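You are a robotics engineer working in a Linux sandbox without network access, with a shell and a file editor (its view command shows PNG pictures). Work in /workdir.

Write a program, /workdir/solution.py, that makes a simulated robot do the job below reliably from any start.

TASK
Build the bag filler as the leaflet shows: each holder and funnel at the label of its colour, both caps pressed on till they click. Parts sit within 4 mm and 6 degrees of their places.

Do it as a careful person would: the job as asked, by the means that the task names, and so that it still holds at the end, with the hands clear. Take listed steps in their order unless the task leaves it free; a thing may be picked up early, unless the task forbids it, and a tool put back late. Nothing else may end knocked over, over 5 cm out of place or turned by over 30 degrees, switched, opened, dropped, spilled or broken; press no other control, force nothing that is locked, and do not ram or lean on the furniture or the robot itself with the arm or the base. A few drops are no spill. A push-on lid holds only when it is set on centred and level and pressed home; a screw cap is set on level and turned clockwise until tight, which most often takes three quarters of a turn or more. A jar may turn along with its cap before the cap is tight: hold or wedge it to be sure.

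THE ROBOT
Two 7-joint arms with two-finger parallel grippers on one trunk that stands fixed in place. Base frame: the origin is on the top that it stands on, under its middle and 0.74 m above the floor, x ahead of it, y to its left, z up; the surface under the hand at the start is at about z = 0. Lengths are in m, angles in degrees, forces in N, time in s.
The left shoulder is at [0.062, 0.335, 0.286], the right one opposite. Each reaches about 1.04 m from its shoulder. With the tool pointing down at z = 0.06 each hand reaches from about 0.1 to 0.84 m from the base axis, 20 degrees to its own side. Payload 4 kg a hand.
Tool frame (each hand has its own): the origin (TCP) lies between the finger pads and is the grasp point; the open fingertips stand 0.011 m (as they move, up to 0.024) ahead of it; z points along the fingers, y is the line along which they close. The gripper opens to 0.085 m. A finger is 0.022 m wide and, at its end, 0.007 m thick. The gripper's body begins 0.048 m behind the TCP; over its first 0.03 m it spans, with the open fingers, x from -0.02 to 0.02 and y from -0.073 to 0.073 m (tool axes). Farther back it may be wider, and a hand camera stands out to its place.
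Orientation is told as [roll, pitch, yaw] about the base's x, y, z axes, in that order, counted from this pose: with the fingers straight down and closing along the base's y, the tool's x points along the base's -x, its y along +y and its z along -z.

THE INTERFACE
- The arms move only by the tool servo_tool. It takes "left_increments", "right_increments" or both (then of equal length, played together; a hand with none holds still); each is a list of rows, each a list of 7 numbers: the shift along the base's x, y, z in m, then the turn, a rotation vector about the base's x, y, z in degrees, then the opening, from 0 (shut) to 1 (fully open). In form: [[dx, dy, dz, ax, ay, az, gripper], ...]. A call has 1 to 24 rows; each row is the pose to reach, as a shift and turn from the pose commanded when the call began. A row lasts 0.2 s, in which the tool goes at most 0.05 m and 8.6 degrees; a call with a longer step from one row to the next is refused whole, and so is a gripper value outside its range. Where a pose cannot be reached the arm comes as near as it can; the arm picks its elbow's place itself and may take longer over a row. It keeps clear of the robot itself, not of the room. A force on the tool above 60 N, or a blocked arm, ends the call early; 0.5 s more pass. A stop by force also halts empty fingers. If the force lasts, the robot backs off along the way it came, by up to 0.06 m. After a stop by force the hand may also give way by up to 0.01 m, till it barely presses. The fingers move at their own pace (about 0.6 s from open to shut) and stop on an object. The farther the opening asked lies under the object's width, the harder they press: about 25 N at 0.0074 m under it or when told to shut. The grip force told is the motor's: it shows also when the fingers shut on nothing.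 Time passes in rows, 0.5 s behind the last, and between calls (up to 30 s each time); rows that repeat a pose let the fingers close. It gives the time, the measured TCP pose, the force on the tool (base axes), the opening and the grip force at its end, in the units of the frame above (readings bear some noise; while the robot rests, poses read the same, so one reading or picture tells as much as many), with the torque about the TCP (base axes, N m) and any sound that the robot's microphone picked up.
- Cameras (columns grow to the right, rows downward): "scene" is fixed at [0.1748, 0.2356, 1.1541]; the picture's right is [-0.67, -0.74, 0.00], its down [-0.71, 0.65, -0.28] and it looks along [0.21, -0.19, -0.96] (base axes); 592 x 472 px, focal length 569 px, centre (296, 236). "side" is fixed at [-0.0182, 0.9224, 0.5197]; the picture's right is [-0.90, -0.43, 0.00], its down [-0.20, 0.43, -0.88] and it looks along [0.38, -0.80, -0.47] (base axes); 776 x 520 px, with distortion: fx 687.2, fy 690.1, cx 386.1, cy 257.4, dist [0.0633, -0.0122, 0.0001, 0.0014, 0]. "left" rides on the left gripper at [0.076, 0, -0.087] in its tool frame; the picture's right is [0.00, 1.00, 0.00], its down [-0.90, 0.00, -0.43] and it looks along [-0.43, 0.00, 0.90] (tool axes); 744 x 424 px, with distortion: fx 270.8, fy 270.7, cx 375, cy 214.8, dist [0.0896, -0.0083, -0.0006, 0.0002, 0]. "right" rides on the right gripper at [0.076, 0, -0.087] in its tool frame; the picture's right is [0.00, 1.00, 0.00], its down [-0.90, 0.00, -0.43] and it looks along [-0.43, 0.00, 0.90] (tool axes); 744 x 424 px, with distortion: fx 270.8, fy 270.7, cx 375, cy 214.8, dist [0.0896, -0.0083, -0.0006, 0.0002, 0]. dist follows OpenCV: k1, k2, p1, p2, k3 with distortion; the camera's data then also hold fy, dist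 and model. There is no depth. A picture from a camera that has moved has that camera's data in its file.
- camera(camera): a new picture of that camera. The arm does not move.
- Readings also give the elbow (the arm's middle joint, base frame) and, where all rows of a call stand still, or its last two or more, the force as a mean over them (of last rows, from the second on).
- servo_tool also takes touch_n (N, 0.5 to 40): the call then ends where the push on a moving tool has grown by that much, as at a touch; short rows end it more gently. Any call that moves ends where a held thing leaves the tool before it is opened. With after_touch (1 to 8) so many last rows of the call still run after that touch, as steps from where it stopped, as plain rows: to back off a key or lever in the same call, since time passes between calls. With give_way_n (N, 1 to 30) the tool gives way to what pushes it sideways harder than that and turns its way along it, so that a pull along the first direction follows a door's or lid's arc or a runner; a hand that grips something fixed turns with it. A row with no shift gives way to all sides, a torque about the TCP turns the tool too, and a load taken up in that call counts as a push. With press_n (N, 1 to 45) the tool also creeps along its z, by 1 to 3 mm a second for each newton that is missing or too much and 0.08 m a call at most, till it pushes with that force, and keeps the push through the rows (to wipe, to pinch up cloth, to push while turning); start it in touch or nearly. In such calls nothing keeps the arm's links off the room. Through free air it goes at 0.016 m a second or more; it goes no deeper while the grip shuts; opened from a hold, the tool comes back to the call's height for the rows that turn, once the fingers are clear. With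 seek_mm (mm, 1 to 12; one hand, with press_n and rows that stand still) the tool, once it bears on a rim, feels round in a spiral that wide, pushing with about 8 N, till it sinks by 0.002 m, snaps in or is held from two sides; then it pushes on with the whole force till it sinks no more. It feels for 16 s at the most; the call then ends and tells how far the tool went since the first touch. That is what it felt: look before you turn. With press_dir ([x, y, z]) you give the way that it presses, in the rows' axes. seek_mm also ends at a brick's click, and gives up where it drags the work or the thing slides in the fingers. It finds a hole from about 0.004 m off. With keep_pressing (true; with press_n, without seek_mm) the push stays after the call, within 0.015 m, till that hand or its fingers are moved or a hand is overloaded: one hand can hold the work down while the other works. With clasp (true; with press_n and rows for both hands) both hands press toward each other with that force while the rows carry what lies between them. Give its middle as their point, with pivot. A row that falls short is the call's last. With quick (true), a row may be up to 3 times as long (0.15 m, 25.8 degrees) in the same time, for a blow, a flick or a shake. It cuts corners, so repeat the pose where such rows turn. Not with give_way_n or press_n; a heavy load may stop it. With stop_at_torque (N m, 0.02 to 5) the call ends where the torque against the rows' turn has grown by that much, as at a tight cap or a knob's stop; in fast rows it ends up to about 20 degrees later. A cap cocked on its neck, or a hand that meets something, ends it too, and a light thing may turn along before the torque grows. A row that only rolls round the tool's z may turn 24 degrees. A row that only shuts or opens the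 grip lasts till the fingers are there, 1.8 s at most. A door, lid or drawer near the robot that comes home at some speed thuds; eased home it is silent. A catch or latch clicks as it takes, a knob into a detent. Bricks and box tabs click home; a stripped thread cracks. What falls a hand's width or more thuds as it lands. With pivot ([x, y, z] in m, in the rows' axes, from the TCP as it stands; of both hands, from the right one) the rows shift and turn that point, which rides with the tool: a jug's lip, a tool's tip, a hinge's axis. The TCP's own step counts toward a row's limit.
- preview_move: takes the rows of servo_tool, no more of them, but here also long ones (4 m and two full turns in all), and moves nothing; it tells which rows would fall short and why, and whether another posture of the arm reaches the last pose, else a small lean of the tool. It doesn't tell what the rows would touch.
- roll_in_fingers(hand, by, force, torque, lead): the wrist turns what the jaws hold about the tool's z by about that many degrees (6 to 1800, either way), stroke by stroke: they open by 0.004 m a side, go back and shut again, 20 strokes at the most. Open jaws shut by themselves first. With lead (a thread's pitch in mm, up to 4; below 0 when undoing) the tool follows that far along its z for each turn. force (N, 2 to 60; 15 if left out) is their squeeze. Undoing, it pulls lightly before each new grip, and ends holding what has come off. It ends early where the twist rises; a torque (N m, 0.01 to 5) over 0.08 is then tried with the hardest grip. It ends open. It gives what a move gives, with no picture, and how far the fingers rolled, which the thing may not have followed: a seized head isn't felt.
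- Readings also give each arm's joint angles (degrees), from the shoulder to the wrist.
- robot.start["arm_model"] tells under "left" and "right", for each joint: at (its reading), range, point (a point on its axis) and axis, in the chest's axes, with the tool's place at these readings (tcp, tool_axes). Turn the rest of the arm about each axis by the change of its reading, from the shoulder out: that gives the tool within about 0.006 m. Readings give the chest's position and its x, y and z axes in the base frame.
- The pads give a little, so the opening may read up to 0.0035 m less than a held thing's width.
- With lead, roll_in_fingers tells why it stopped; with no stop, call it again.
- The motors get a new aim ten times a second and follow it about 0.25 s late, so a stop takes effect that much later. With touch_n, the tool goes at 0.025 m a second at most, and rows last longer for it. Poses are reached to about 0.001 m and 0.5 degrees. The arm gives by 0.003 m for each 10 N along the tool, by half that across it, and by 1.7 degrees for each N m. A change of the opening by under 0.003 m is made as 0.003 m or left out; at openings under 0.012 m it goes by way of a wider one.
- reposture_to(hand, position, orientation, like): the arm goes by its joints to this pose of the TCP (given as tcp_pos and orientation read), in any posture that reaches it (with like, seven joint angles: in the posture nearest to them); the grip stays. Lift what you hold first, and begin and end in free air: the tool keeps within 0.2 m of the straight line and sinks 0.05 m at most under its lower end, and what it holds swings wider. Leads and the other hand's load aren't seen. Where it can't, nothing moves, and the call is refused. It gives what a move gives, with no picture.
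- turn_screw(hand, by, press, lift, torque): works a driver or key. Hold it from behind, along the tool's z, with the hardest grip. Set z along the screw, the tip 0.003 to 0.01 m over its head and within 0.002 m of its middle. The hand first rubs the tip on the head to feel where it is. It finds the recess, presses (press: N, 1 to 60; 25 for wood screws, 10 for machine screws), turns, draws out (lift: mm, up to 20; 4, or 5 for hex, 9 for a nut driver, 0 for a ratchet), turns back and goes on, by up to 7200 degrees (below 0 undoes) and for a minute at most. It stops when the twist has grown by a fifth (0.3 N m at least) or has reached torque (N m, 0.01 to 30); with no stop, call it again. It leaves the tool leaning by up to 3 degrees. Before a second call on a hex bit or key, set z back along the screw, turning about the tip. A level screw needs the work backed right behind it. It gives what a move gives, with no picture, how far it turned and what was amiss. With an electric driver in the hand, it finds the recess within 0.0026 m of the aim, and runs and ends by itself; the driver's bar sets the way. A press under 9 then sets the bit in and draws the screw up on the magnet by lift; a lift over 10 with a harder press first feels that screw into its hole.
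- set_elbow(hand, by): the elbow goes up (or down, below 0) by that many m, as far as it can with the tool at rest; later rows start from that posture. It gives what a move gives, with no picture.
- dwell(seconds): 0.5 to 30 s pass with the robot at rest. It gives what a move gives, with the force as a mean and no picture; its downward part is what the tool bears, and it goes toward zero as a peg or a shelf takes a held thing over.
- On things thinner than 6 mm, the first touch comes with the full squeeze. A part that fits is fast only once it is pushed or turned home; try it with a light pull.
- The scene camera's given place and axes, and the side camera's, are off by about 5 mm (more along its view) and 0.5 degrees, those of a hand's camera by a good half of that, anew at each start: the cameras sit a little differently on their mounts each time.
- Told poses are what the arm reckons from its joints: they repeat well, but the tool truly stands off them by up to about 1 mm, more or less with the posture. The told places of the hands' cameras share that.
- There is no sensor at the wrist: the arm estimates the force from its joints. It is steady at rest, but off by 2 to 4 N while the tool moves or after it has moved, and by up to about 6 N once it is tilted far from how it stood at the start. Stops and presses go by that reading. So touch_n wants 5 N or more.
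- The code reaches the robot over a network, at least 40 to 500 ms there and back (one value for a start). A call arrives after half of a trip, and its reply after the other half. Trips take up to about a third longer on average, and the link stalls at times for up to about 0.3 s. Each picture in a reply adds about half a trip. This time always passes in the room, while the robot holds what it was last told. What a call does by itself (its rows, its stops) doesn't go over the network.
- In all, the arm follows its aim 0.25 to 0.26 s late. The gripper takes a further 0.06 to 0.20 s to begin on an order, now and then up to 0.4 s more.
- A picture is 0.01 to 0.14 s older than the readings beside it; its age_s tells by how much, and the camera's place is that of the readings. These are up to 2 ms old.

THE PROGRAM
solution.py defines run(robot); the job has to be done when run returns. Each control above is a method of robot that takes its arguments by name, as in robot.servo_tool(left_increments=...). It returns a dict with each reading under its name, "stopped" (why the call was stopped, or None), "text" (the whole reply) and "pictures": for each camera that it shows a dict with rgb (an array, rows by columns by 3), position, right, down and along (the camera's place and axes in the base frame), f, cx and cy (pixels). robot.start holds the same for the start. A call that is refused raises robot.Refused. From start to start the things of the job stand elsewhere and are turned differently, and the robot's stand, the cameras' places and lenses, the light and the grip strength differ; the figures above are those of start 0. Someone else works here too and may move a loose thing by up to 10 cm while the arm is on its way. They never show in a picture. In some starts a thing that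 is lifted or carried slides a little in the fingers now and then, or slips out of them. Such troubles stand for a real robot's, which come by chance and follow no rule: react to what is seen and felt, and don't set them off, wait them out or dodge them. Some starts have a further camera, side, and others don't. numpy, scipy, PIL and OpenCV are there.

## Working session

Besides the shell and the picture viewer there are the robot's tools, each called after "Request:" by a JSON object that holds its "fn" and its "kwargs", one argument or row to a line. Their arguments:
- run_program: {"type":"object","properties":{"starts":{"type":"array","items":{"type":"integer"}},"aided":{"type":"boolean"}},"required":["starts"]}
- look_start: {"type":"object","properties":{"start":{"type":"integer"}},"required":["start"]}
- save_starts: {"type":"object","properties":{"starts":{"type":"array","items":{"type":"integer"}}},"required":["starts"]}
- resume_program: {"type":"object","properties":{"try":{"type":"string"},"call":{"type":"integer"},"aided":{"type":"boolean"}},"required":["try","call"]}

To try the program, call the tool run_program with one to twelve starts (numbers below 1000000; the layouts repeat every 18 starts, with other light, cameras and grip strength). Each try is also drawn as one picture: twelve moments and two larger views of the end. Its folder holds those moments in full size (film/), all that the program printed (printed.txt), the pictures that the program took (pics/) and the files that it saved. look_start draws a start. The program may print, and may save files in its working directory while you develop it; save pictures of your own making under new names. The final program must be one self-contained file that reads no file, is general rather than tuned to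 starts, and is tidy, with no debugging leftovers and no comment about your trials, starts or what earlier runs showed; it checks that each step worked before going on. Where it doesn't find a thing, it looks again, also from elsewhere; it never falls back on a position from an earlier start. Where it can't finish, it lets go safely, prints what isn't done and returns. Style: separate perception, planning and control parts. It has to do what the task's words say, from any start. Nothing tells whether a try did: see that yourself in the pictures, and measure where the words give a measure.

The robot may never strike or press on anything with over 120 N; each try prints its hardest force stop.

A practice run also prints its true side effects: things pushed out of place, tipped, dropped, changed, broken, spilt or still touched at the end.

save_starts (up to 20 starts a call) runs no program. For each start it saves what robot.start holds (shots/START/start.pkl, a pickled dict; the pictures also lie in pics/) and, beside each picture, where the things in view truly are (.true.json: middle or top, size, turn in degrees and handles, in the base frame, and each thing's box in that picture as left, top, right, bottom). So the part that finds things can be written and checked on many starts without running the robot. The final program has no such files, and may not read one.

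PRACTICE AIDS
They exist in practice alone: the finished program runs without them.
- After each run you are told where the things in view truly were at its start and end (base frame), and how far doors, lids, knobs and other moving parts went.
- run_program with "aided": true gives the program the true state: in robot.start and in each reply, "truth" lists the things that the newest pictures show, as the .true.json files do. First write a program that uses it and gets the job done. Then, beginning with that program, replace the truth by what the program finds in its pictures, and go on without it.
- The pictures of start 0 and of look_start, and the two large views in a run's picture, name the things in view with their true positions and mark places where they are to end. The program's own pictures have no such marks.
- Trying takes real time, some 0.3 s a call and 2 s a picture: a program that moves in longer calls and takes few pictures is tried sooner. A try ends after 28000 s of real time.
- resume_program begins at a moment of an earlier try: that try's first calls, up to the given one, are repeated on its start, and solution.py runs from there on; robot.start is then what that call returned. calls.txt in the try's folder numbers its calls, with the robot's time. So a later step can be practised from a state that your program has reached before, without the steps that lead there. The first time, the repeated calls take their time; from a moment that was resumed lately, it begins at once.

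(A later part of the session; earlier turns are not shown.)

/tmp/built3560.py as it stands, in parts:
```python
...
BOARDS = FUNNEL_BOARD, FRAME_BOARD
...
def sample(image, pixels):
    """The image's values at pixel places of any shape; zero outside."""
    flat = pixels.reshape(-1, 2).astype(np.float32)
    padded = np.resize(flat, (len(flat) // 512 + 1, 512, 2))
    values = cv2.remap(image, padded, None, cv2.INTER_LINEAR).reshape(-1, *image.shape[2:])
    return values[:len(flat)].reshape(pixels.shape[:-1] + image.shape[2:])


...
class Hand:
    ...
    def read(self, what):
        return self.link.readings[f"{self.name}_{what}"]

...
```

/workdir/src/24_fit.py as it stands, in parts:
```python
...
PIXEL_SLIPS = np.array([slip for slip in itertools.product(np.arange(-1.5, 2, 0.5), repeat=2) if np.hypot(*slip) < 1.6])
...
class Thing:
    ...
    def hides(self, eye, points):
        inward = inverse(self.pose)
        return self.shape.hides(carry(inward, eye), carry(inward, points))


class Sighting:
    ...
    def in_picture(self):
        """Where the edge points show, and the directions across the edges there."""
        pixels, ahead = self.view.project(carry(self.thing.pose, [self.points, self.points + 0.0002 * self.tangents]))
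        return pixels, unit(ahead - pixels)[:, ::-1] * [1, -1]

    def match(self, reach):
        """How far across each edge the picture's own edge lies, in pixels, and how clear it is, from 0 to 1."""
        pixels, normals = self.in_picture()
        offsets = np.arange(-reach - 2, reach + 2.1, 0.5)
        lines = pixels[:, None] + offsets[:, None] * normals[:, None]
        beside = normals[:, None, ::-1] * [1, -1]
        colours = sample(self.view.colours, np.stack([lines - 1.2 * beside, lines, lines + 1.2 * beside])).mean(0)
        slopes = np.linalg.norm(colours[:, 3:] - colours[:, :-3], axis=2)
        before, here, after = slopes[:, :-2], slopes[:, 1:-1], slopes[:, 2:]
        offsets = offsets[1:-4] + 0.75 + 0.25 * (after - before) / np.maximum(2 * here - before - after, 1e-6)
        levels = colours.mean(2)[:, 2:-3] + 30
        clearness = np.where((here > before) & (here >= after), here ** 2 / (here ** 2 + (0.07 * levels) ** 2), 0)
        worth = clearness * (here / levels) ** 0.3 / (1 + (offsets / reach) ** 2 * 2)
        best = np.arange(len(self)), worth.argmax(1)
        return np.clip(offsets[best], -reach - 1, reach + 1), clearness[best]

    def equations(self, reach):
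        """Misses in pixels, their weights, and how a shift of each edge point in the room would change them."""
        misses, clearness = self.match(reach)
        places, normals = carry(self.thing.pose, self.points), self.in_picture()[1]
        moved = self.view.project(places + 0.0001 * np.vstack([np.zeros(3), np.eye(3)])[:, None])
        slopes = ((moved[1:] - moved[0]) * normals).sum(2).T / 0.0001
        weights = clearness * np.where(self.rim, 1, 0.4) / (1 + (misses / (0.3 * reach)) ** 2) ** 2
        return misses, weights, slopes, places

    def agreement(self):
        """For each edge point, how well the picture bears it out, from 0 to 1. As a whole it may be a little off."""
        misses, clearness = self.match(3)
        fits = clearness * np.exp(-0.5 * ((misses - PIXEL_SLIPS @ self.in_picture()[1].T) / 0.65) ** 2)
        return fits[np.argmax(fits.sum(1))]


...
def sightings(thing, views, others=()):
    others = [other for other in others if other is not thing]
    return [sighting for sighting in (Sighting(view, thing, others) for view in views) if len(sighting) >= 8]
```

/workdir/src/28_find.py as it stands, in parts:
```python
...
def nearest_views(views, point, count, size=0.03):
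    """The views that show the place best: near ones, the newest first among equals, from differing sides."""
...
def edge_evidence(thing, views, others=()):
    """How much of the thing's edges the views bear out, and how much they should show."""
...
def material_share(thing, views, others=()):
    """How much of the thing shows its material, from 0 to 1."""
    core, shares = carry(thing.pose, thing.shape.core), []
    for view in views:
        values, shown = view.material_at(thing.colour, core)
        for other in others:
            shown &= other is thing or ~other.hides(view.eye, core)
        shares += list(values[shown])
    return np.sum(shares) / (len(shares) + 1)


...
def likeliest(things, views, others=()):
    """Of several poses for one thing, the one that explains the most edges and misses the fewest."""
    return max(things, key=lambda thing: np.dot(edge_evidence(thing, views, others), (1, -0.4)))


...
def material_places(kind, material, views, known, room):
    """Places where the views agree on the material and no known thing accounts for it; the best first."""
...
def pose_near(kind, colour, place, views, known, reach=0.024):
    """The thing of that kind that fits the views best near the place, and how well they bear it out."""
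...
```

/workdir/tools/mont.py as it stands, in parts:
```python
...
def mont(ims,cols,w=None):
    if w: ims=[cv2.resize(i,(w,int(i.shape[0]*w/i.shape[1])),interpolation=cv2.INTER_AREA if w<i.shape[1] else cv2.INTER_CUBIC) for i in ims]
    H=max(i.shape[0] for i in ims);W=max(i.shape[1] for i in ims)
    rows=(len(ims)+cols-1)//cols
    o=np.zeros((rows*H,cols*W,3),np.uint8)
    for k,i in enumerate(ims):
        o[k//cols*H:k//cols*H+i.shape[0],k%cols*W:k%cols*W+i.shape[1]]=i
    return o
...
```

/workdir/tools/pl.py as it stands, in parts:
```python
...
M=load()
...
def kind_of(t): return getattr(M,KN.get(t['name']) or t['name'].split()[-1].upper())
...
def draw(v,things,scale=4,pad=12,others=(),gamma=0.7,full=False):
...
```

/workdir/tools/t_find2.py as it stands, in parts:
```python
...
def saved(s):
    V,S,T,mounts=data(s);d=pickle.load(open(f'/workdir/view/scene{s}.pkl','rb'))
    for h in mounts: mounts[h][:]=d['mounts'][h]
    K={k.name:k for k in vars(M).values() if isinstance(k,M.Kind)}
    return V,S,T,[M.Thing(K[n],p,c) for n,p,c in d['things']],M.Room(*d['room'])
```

View /workdir/view/a.png

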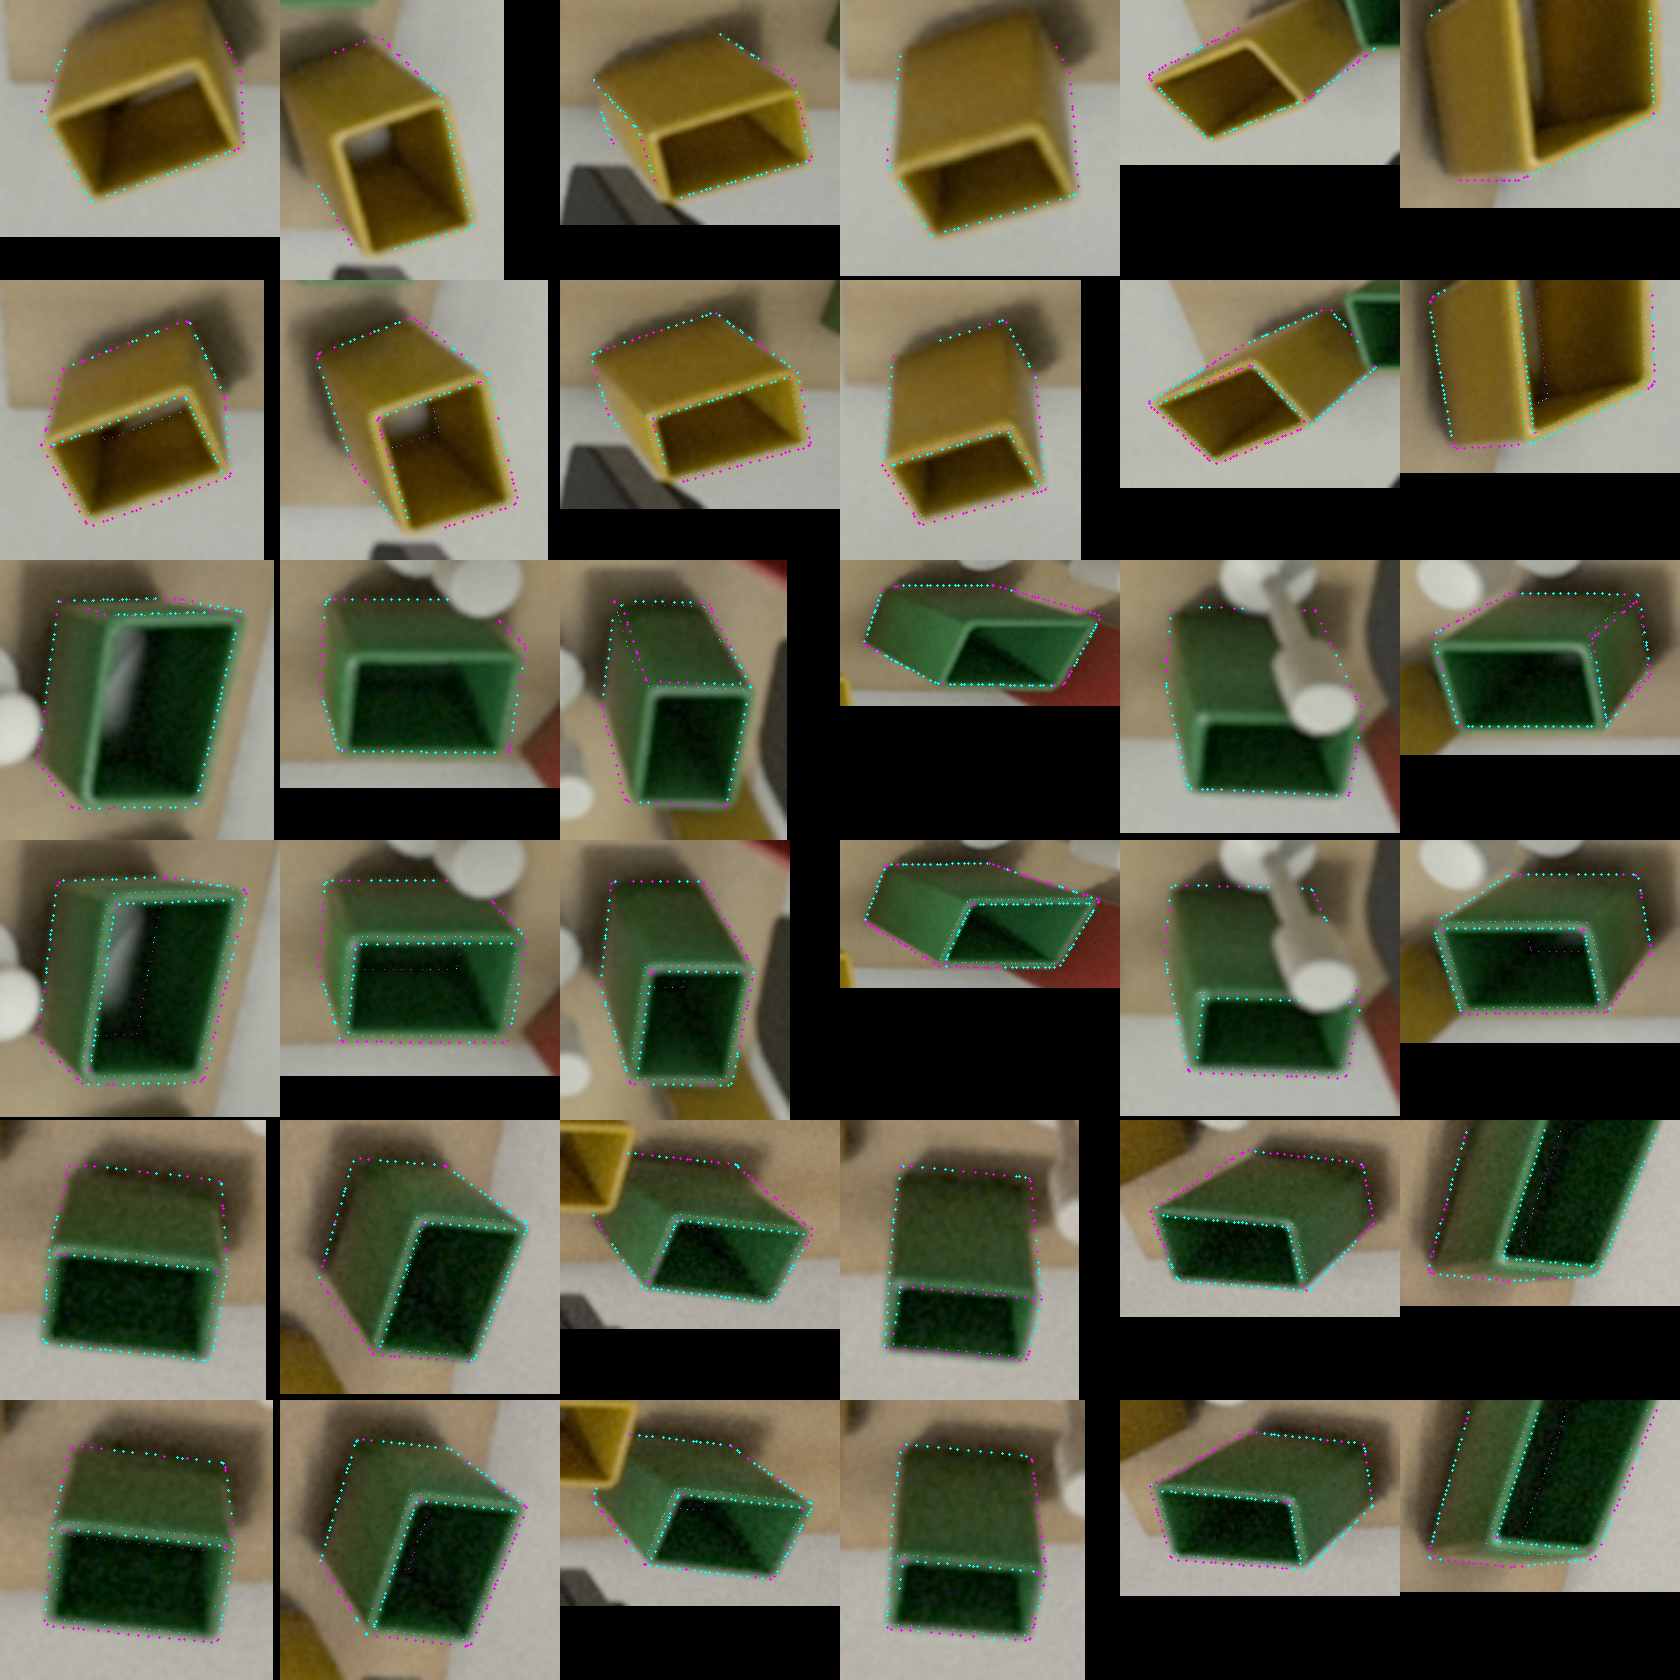

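```bash
cd /workdir && python3 - <<'EOF'
p='/workdir/src/24_fit.py';s=open(p).read()
a=s.index("    def match(self, reach):");b=s.index("    def equations(")
s=s[:a]+'''    def crossings(self, reach):
        """Along a line across each edge: where the picture has edges (pixels), their clearness and their contrast."""
        pixels, normals = self.in_picture()
        offsets = np.arange(-reach - 2, reach + 2.1, 0.5)
        lines = pixels[:, None] + offsets[:, None] * normals[:, None]
        beside = normals[:, None, ::-1] * [1, -1]
        colours = sample(self.view.colours, np.stack([lines - 1.2 * beside, lines, lines + 1.2 * beside])).mean(0)
        slopes = np.linalg.norm(colours[:, 3:] - colours[:, :-3], axis=2)
        before, here, after = slopes[:, :-2], slopes[:, 1:-1], slopes[:, 2:]
        offsets = offsets[1:-4] + 0.75 + 0.25 * (after - before) / np.maximum(2 * here - before - after, 1e-6)
        contrast = np.where((here > before) & (here >= after), here / (colours.mean(2)[:, 2:-3] + 30), 0)
        return np.clip(offsets, -reach - 1, reach + 1), contrast ** 2 / (contrast ** 2 + 0.07 ** 2), contrast

    def match(self, reach):
        """How far across each edge the picture's own edge lies, in pixels, and how clear it is, from 0 to 1."""
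        offsets, clearness, contrast = self.crossings(reach)
        best = np.arange(len(self)), (clearness * contrast ** 0.3 / (1 + 2 * (offsets / reach) ** 2)).argmax(1)
        return offsets[best], clearness[best]

'''+s[b:]
a=s.index("        misses, clearness = self.match(3)\n");b=s.index("        return fits[np.argmax")
s=s[:a]+'''        offsets, clearness, _ = self.crossings(2.5)
        best = np.arange(len(self))[:, None], np.argsort(-clearness, axis=1)[:, :2]
        misses = offsets[best] - (PIXEL_SLIPS @ self.in_picture()[1].T)[..., None]
        fits = (clearness[best] * np.exp(-0.5 * (misses / 0.65) ** 2)).max(2)
'''+s[b:]
s=s.replace("others = [other for other in others if other is not thing]","others = [other for other in others if other is not thing and other.kind not in BOARDS]")
open(p,'w').write(s)
p='/workdir/src/28_find.py';s=open(p).read()
s=s.replace("np.dot(edge_evidence(thing, views, others), (1, -0.4))","np.dot(edge_evidence(thing, views, others), (1, -0.35))")
s=s.replace("shown &= other is thing or ~other.hides(view.eye, core)","shown &= other is thing or other.kind in BOARDS or ~other.hides(view.eye, core)")
open(p,'w').write(s)
EOF
cat > tools/t_b.py <<'EOF'
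from t_find2 import *
ims=[]
for s,n,c in ((2,'stopper','white'),(11,'stopper','white'),(13,'red funnel','red')):
    V,S,T,things,room=saved(s)
    u=max([u for u in T if u['name']==n],key=lambda u:u['tilt']);k=kind_of(u)
    P=M.material_places(k,c,S,things,room);d=[int(np.linalg.norm((p-u['centre'])[:2])*1000) for p in P]
    sc,t=M.pose_near(k,c,np.array(u['centre']),S,things);W=M.nearest_views(S,t.middle,6)
    print(s,u['centre'],len(P),[(i,x) for i,x in enumerate(d) if x<45],round(sc,2),np.round(M.edge_evidence(t,W,things)),round(M.material_share(t,W,things),2),[(i,round(M.pose_near(k,c,P[i],S,things)[0],2)) for i,x in enumerate(d) if x<45][:3])
    row=[draw(v,[t],280,pad=25,others=things) for v in W];ims+=row+[None]*(6-len(row))
cv2.imwrite('view/a.png',mont([i if i is not None else np.zeros((9,9,3),'uint8') for i in ims],6))
EOF
rm -f view/a.png; python3 tools/t_b.py
```

```text
2 [0.529, -0.209, 0.013] 235 [(0, 29), (7, 27), (123, 39), (159, 44)] 0.59 [247. 414.] 0.79 [(0, np.float64(0.42)), (7, np.float64(0.33)), (123, np.float64(0.25))]
11 [0.124, -0.385, 0.013] 224 [(0, 32), (21, 20)] 0.74 [280. 374.] 0.78 [(0, np.float64(0.41)), (21, np.float64(0.54))]
13 [0.484, -0.224, 0.023] 2 [(0, 21)] 0.59 [414. 702.] 0.98 [(0, np.float64(0.44))]
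```

View /workdir/view/a.png

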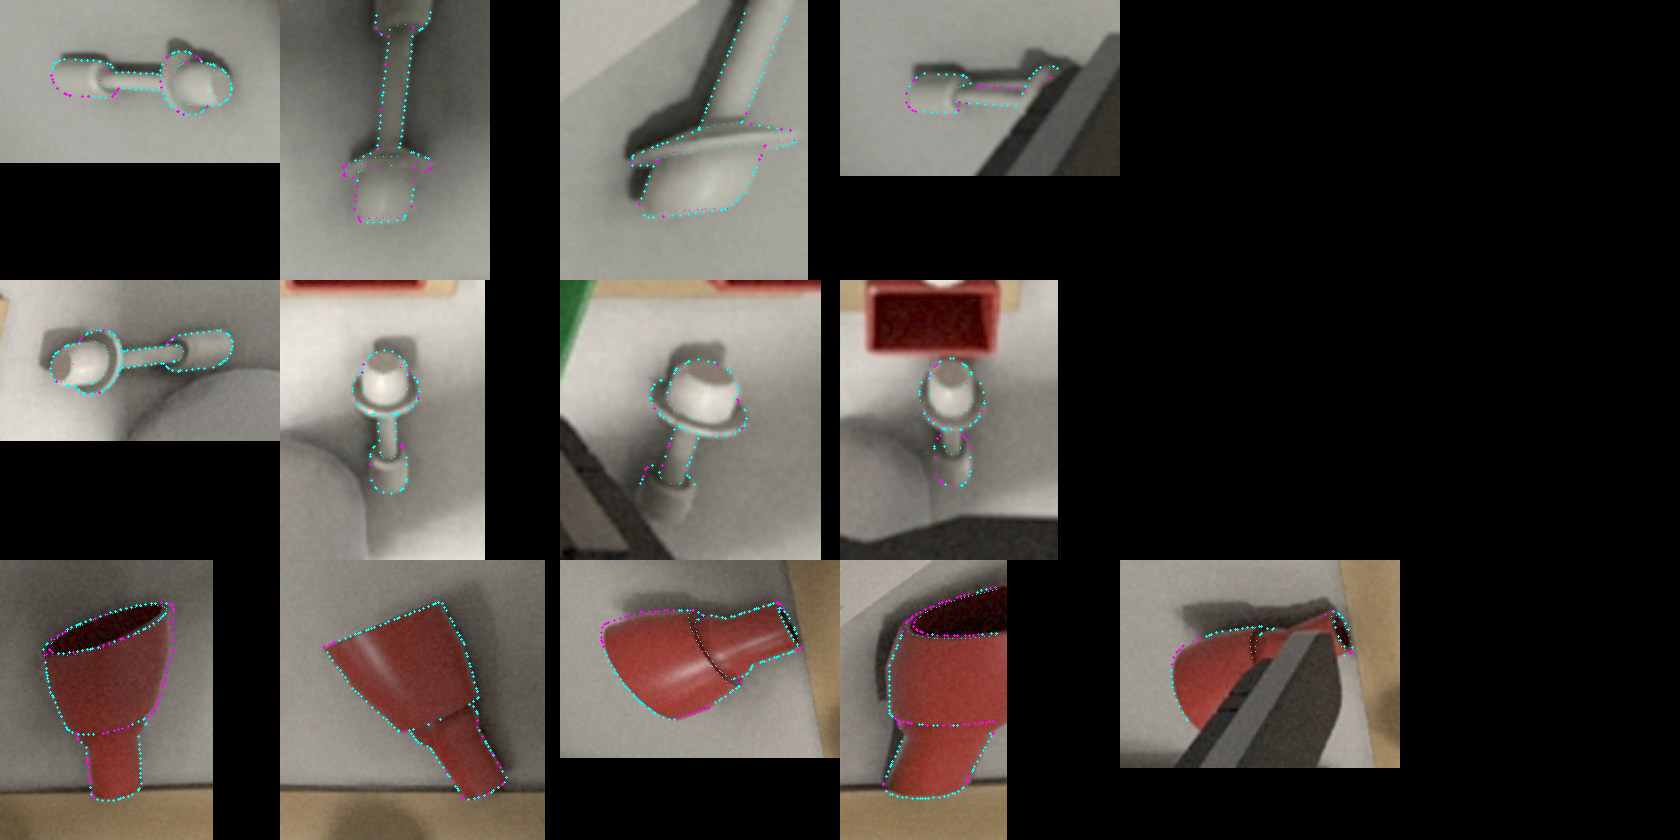

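```bash
cd /workdir && wc -l src/*.py tools/*.py && cat src/00_head.py src/10_shapes.py src/12_things.py
```

```text
   123 src/00_head.py
   105 src/10_shapes.py
    62 src/12_things.py
   154 src/20_view.py
   135 src/24_fit.py
   296 src/28_find.py
    23 src/30_room.py
   314 src/40_kin.py
   142 src/60_hand.py
    72 tools/ba.py
    29 tools/exp_show.py
    24 tools/exp_survey.py
    53 tools/explib.py
    57 tools/explib2.py
    47 tools/explib3.py
    17 tools/k0.py
     6 tools/lib.py
    23 tools/mock.py
    15 tools/mont.py
    19 tools/ortho.py
    14 tools/ov.py
    34 tools/pl.py
    17 tools/prof.py
    19 tools/room.py
    17 tools/room2.py
     7 tools/seelog.py
     8 tools/t2.py
    10 tools/t_b.py
    16 tools/t_cal.py
    18 tools/t_find.py
    30 tools/t_find2.py
    25 tools/t_kin.py
  1931 total
"""Builds the bag filler: holders, uprights, deck, caps, funnels and stoppers, in the leaflet's order.

The file has five parts: geometry, the models of the things, perception (pictures -> poses),
planning (poses -> grasps and arm paths) and control (the moves, their checks and the job itself).
Lengths are in m, angles in degrees, and a pose is a 4 x 4 matrix in the robot's base frame.
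"""
import itertools
from dataclasses import dataclass, field
from functools import cached_property
from operator import itemgetter

import cv2
import numpy as np
from scipy import ndimage
from scipy.linalg import block_diag
from scipy.sparse import csr_matrix
from scipy.sparse.csgraph import dijkstra
from scipy.spatial.transform import Rotation
from scipy.special import softmax

# ======================================================================================================
# Geometry
# ======================================================================================================

X, Y, Z = np.eye(3)


def shift(x=0.0, y=0.0, z=0.0):
    pose = np.eye(4)
    pose[:3, 3] = x, y, z
    return pose


def turn(axis, degrees):
    pose = np.eye(4)
    pose[:3, :3] = Rotation.from_rotvec(np.asarray(axis, float) * np.radians(degrees)).as_matrix()
    return pose


def frame(x_axis, y_axis, z_axis, origin):
    pose = np.eye(4)
    pose[:3] = np.column_stack([x_axis, y_axis, z_axis, origin])
    return pose


def inverse(pose):
    result = np.eye(4)
    result[:3, :3] = pose[:3, :3].T
    result[:3, 3] = -pose[:3, :3].T @ pose[:3, 3]
    return result


def carry(pose, points):
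    """Points given in the pose's frame, in the frame outside."""
    return np.asarray(points) @ pose[:3, :3].T + pose[:3, 3]


def unit(vectors):
    return vectors / np.maximum(np.linalg.norm(vectors, axis=-1, keepdims=True), 1e-12)


def nudged(pose, step):
    """The pose shifted by step[:3] and turned about its own origin by step[3:] (radians, outer axes)."""
    result = pose.copy()
    result[:3, :3] = Rotation.from_rotvec(step[3:]).as_matrix() @ pose[:3, :3]
    result[:3, 3] += step[:3]
    return result


def step_between(start, end):
    """The step for which nudged(start, step) is end."""
    return np.r_[end[:3, 3] - start[:3, 3], Rotation.from_matrix(end[:3, :3] @ start[:3, :3].T).as_rotvec()]


def angle_between(a, b):
    return np.degrees(np.arccos(np.clip(unit(a) @ unit(b), -1, 1)))


def heading(direction):
    return np.degrees(np.arctan2(direction[1], direction[0]))


def level_direction(degrees):
    return np.array([np.cos(np.radians(degrees)), np.sin(np.radians(degrees)), 0.0])


@dataclass
class Solid:
    """A box with rounded upright corners; with corners as large as it is wide, a cylinder."""
    pose: np.ndarray
    half: tuple
    corner: float = 0.0

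    def moved(self, pose):
        return Solid(pose @ self.pose, self.half, self.corner)


def box(xs, ys, zs):
    spans = np.array([xs, ys, zs], float)
    return Solid(shift(*spans.mean(1)), tuple(np.ptp(spans, axis=1) / 2))


def cylinder(radius, zs, x=0.0, y=0.0):
    return Solid(shift(x, y, np.mean(zs)), (radius, radius, np.ptp(zs) / 2), radius)


def distance_to(solids, points, reach=0.12):
    """Signed distance from each point to the nearest solid; at most reach."""
    flat = points.reshape(-1, 3)
    nearest = np.full(len(flat), reach)
    low, high = flat.min(0) - reach, flat.max(0) + reach
    for solid in solids:
        axes, middle = solid.pose[:3, :3], solid.pose[:3, 3]
        extent = np.abs(axes) @ solid.half
        if (middle + extent < low).any() or (middle - extent > high).any():
            continue
        x, y, z = np.abs(axes.T @ (flat - middle).T) - np.array(solid.half)[:, None]
        x, y = x + solid.corner, y + solid.corner
        side = np.hypot(np.maximum(x, 0), np.maximum(y, 0)) + np.minimum(np.maximum(x, y), 0) - solid.corner
        gap = np.hypot(np.maximum(side, 0), np.maximum(z, 0)) + np.minimum(np.maximum(side, z), 0)
        np.minimum(nearest, gap, out=nearest)
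    return nearest.reshape(points.shape[:-1])


# ======================================================================================================
# Models: shapes
# ======================================================================================================

class Loft:
    """A body through a stack of rounded rectangles, given in mm as height, half length, half width, corner."""

    def __init__(self, rings, x=0.0, y=0.0):
        self.rings, self.middle = np.array(rings, float) / 1000, np.array([x, y, 0]) / 1000

    def depth(self, points):
        """About how far inside the points lie; below zero outside."""
        x, y, z = np.moveaxis(points - self.middle, -1, 0)
        heights = self.rings[:, 0]
        half_x, half_y, corner = (np.interp(z, heights, column) for column in self.rings.T[1:])
        x, y = np.abs(x) - half_x + corner, np.abs(y) - half_y + corner
        side = np.hypot(np.maximum(x, 0), np.maximum(y, 0)) + np.minimum(np.maximum(x, y), 0) - corner
        return np.minimum(-side, np.minimum(z - heights[0], heights[-1] - z))

    def mesh(self):
        """Corner points by ring and by turn, closed at both ends, and the normals of the faces between them."""
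        count = 48 if self.rings[:, 3].any() else 4
        angles = (np.arange(count) + 0.5) * 2 * np.pi / count
        outward = np.column_stack([np.cos(angles), np.sin(angles)])
        rings = np.vstack([self.rings[0] * [1, 0, 0, 0], self.rings, self.rings[-1] * [1, 0, 0, 0]])[:, None]
        flat = np.sign(outward) * (rings[..., 1:3] - rings[..., 3:]) + outward * rings[..., 3:]
        corners = np.dstack([flat, np.broadcast_to(rings[..., 0], flat.shape[:2])]) + self.middle
        turned = np.roll(corners, -1, axis=1)
        return corners, unit(np.cross(turned[1:] - corners[:-1], corners[1:] - turned[:-1]))


def turned_loft(profile, x=0.0, y=0.0):
    """A round body from pairs of height and radius."""
    return Loft([(z, radius, radius, radius) for z, radius in profile], x, y)


def slab(length, width, zs, corner=0.0, x=0.0, y=0.0):
    return Loft([(z, length / 2, width / 2, corner) for z in zs], x, y)


class Shape:
    """Bodies, less their hollows, with printed patches on them; and the edges that a picture may show."""

    def __init__(self, bodies, hollows=(), patches=(), spacing=0.0015):
        self.bodies, self.hollows = bodies, hollows
        self.corners = np.vstack([body.mesh()[0].reshape(-1, 3) for body in bodies])
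        self.low, self.high = self.corners.min(0), self.corners.max(0)
        self.middle = (self.low + self.high) / 2
        edges = [self._edges(loft) for loft in (*bodies, *hollows)] + [self._outline(patch) for patch in patches]
        starts, ends, first, second, printed = map(np.concatenate, zip(*edges))
        counts = np.ceil(np.linalg.norm(ends - starts, axis=1) / spacing - 1e-6).astype(int)
        counts[((first * second).sum(1) > 0.9999) & ~printed] = 0
        which = np.repeat(np.arange(len(counts)), counts)
        shares = (np.arange(len(which)) - (np.cumsum(counts) - counts)[which] + 0.5) / counts[which]
        self.points = starts[which] + shares[:, None] * (ends - starts)[which]
        self.tangents, self.faces = unit(ends - starts)[which], np.stack([first[which], second[which]])
        self.printed, self.creased = printed[which], (self.faces[0] * self.faces[1]).sum(1) < 0.6
        scattered = np.random.default_rng(0).uniform(self.low, self.high, (2000, 3))
        self.core = scattered[self.depth(scattered) > 0.001][:40]

    def _edges(self, loft):
        corners, normals = loft.mesh()
        if loft in self.hollows:
            mouths = self.depth(corners[[0, -1], 0] + [-0.0004 * Z, 0.0004 * Z]) < 0
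            normals[[0, -1]] *= np.where(mouths, -1, 1)[:, None, None]
            normals = -normals
        around = corners[1:-1], np.roll(corners, -1, axis=1)[1:-1], normals[:-1], normals[1:]
        upward = corners[:-1], corners[1:], np.roll(normals, 1, axis=1), normals
        columns = [np.vstack([a.reshape(-1, 3), b.reshape(-1, 3)]) for a, b in zip(around, upward)]
        return *columns, np.zeros(len(columns[0]), bool)

    @staticmethod
    def _outline(patch):
        ring = patch.mesh()[0][1]
        up = np.tile(Z, (len(ring), 1))
        return ring, np.roll(ring, -1, axis=0), up, up, np.ones(len(ring), bool)

    def depth(self, points):
        inside = np.max([body.depth(points) for body in self.bodies], axis=0)
        for hollow in self.hollows:
            inside = np.minimum(inside, -hollow.depth(points))
        return inside

    def resting(self, tipped):
        """The pose in which the shape, turned so, lies on the plane z = 0 with its middle over the origin."""
        x, y, _ = carry(tipped, self.middle)
        return shift(-x, -y, -carry(tipped, self.corners)[:, 2].min()) @ tipped

    def hides(self, eye, points, margin=0.00015, steps=40):
        """Which of the points the shape hides from the eye; all in the shape's own frame."""
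        rays = eye - points
        bounds = (np.array([self.low, self.high])[:, None] - points) / np.where(rays == 0, 1e-9, rays)
        enter, leave = np.maximum(bounds.min(0).max(1), 0), np.minimum(bounds.max(0).min(1), 1)
        hidden = enter < leave
        shares = np.linspace(enter[hidden], leave[hidden], steps + 1)[1:, :, None]
        hidden[hidden] = (self.depth(points[hidden] + shares * rays[hidden]) > margin).any(0)
        return hidden

    def edges_from(self, eye):
        """The edge points that face the eye, as indices, and which of them are rims with a gap behind."""
        facing = ((eye - self.points) * self.faces).sum(2) > 0
        rim = facing[0] != facing[1]
        chosen = np.flatnonzero(rim | (facing[0] & (self.creased | self.printed)))
        return chosen, rim[chosen] | self.printed[chosen]


# ======================================================================================================
# Models: the things of the job (sizes in mm, each about the middle of its underside)
# ======================================================================================================

COLOURS = ("red", "yellow", "green")
STATIONS, ENDS = (-80, 0, 80), (-138, 138)
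BOARD_TOP = 0.008


@dataclass(eq=False)
class Kind:
    """A kind of thing. It looks the same again after period degrees about its own axis, where 0 means round.
    Tips are the ways it can rest, upright first; seen_at are heights at which it then shows its material."""
    name: str
    shape: Shape
    period: int
    tips: tuple = (np.eye(4),)
    seen_at: tuple = ()

    @property
    def may_lean(self):
        return self.shape.high[2] < 0.06


LABELS = [slab(66, 22, (26, 26), x=x, y=-36) for x in STATIONS]
BASE = Kind("base", Shape(
    [slab(320, 104, (2, 26), 5)],
    [slab(53.5, 37.5, (18, 26), x=x) for x in STATIONS] + [slab(12.7, 40.8, (2, 26), x=x) for x in ENDS],
    LABELS, spacing=0.002), 360)
HOLDER = Kind("holder", Shape(
    [Loft([(0, 24.7, 16.7, 1), (1.3, 25.85, 17.85, 2), (52, 25.85, 17.85, 2)])], [slab(46.6, 30.8, (3, 52), 1)]),
    180, (np.eye(4), turn(X, 90), turn(Y, 90), turn(X, 180)), (0.035, 0.02))
UPRIGHT = Kind("upright", Shape(
    [Loft([(0, 4.7, 18.7, 0), (1.5, 6, 20, 0), (20, 6, 20, 0), (20, 6, 29, 0), (118, 6, 29, 0)]),
     turned_loft([(118, 5), (137.5, 5), (140, 3.4)])]),
    180, (np.eye(4), turn(Y, 90), turn(X, 90)), (0.08, 0.015))
DECK = Kind("deck", Shape(
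    [slab(308, 58, (0, 10), 6)],
    [turned_loft([(0, 18.7), (10, 18.7)], x) for x in STATIONS] + [turned_loft([(0, 5.6), (10, 5.6)], x) for x in ENDS],
    spacing=0.002), 180)
CAP = Kind("cap", Shape(
    [turned_loft([(0, 11.1), (15.8, 11.1), (17.6, 9.3), (19, 3.5)])], [turned_loft([(0, 5.5), (13, 5.5)])],
    spacing=0.001), 0, (np.eye(4), turn(Y, 88), turn(Y, 180)), (0.016, 0.034))
FUNNEL = Kind("funnel", Shape(
    [turned_loft([(0, 14), (30.5, 14), (36.5, 18), (44, 18), (44, 23), (66, 29), (84, 29)])],
    [turned_loft([(0, 11), (44, 11), (47, 11.7), (47, 19.6), (66, 26.4), (84, 26.4)])]),
    0, (np.eye(4), turn(Y, 77), turn(Y, 180)), (0.07, 0.03))
STOPPER = Kind("stopper", Shape(
    [turned_loft([(0, 8), (4, 10.2), (16, 10.2), (16, 15.5), (18, 15.5), (23, 4), (58, 4), (58, 7), (60, 8.9),
                  (77, 8.9), (78, 8)])], spacing=0.001),
    0, (np.eye(4), turn(Y, 96.5), turn(Y, 180)), (0.078, 0.025, 0.012))
FUNNEL_BOARD = Kind("funnel board", Shape(
    [slab(270, 320, (0, 8))] + [turned_loft([(8, 15), (20, 15)], x, -12) for x in (-88, 0, 88)]
    + [turned_loft([(8, 9.5), (25, 9.5)], x, 95) for x in (-88, 0, 88)],
    [turned_loft([(8, 11), (20, 11)], x, -12) for x in (-88, 0, 88)], spacing=0.003), 360)
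FRAME_BOARD = Kind("frame board", Shape(
    [slab(270, 320, (0, 8))] + [slab(6, 36, (8, 22), x=x + side, y=70) for x in (-95, -20) for side in (-9.5, 9.5)]
    + [slab(72, 8, (8, 16), x=85, y=y) for y in (-115, 115)], spacing=0.003), 360)
BOARDS = FUNNEL_BOARD, FRAME_BOARD
LEAFLET = Kind("leaflet", Shape([slab(420, 324, (0, 4))], spacing=0.004), 360, (turn(X, 54),))
```

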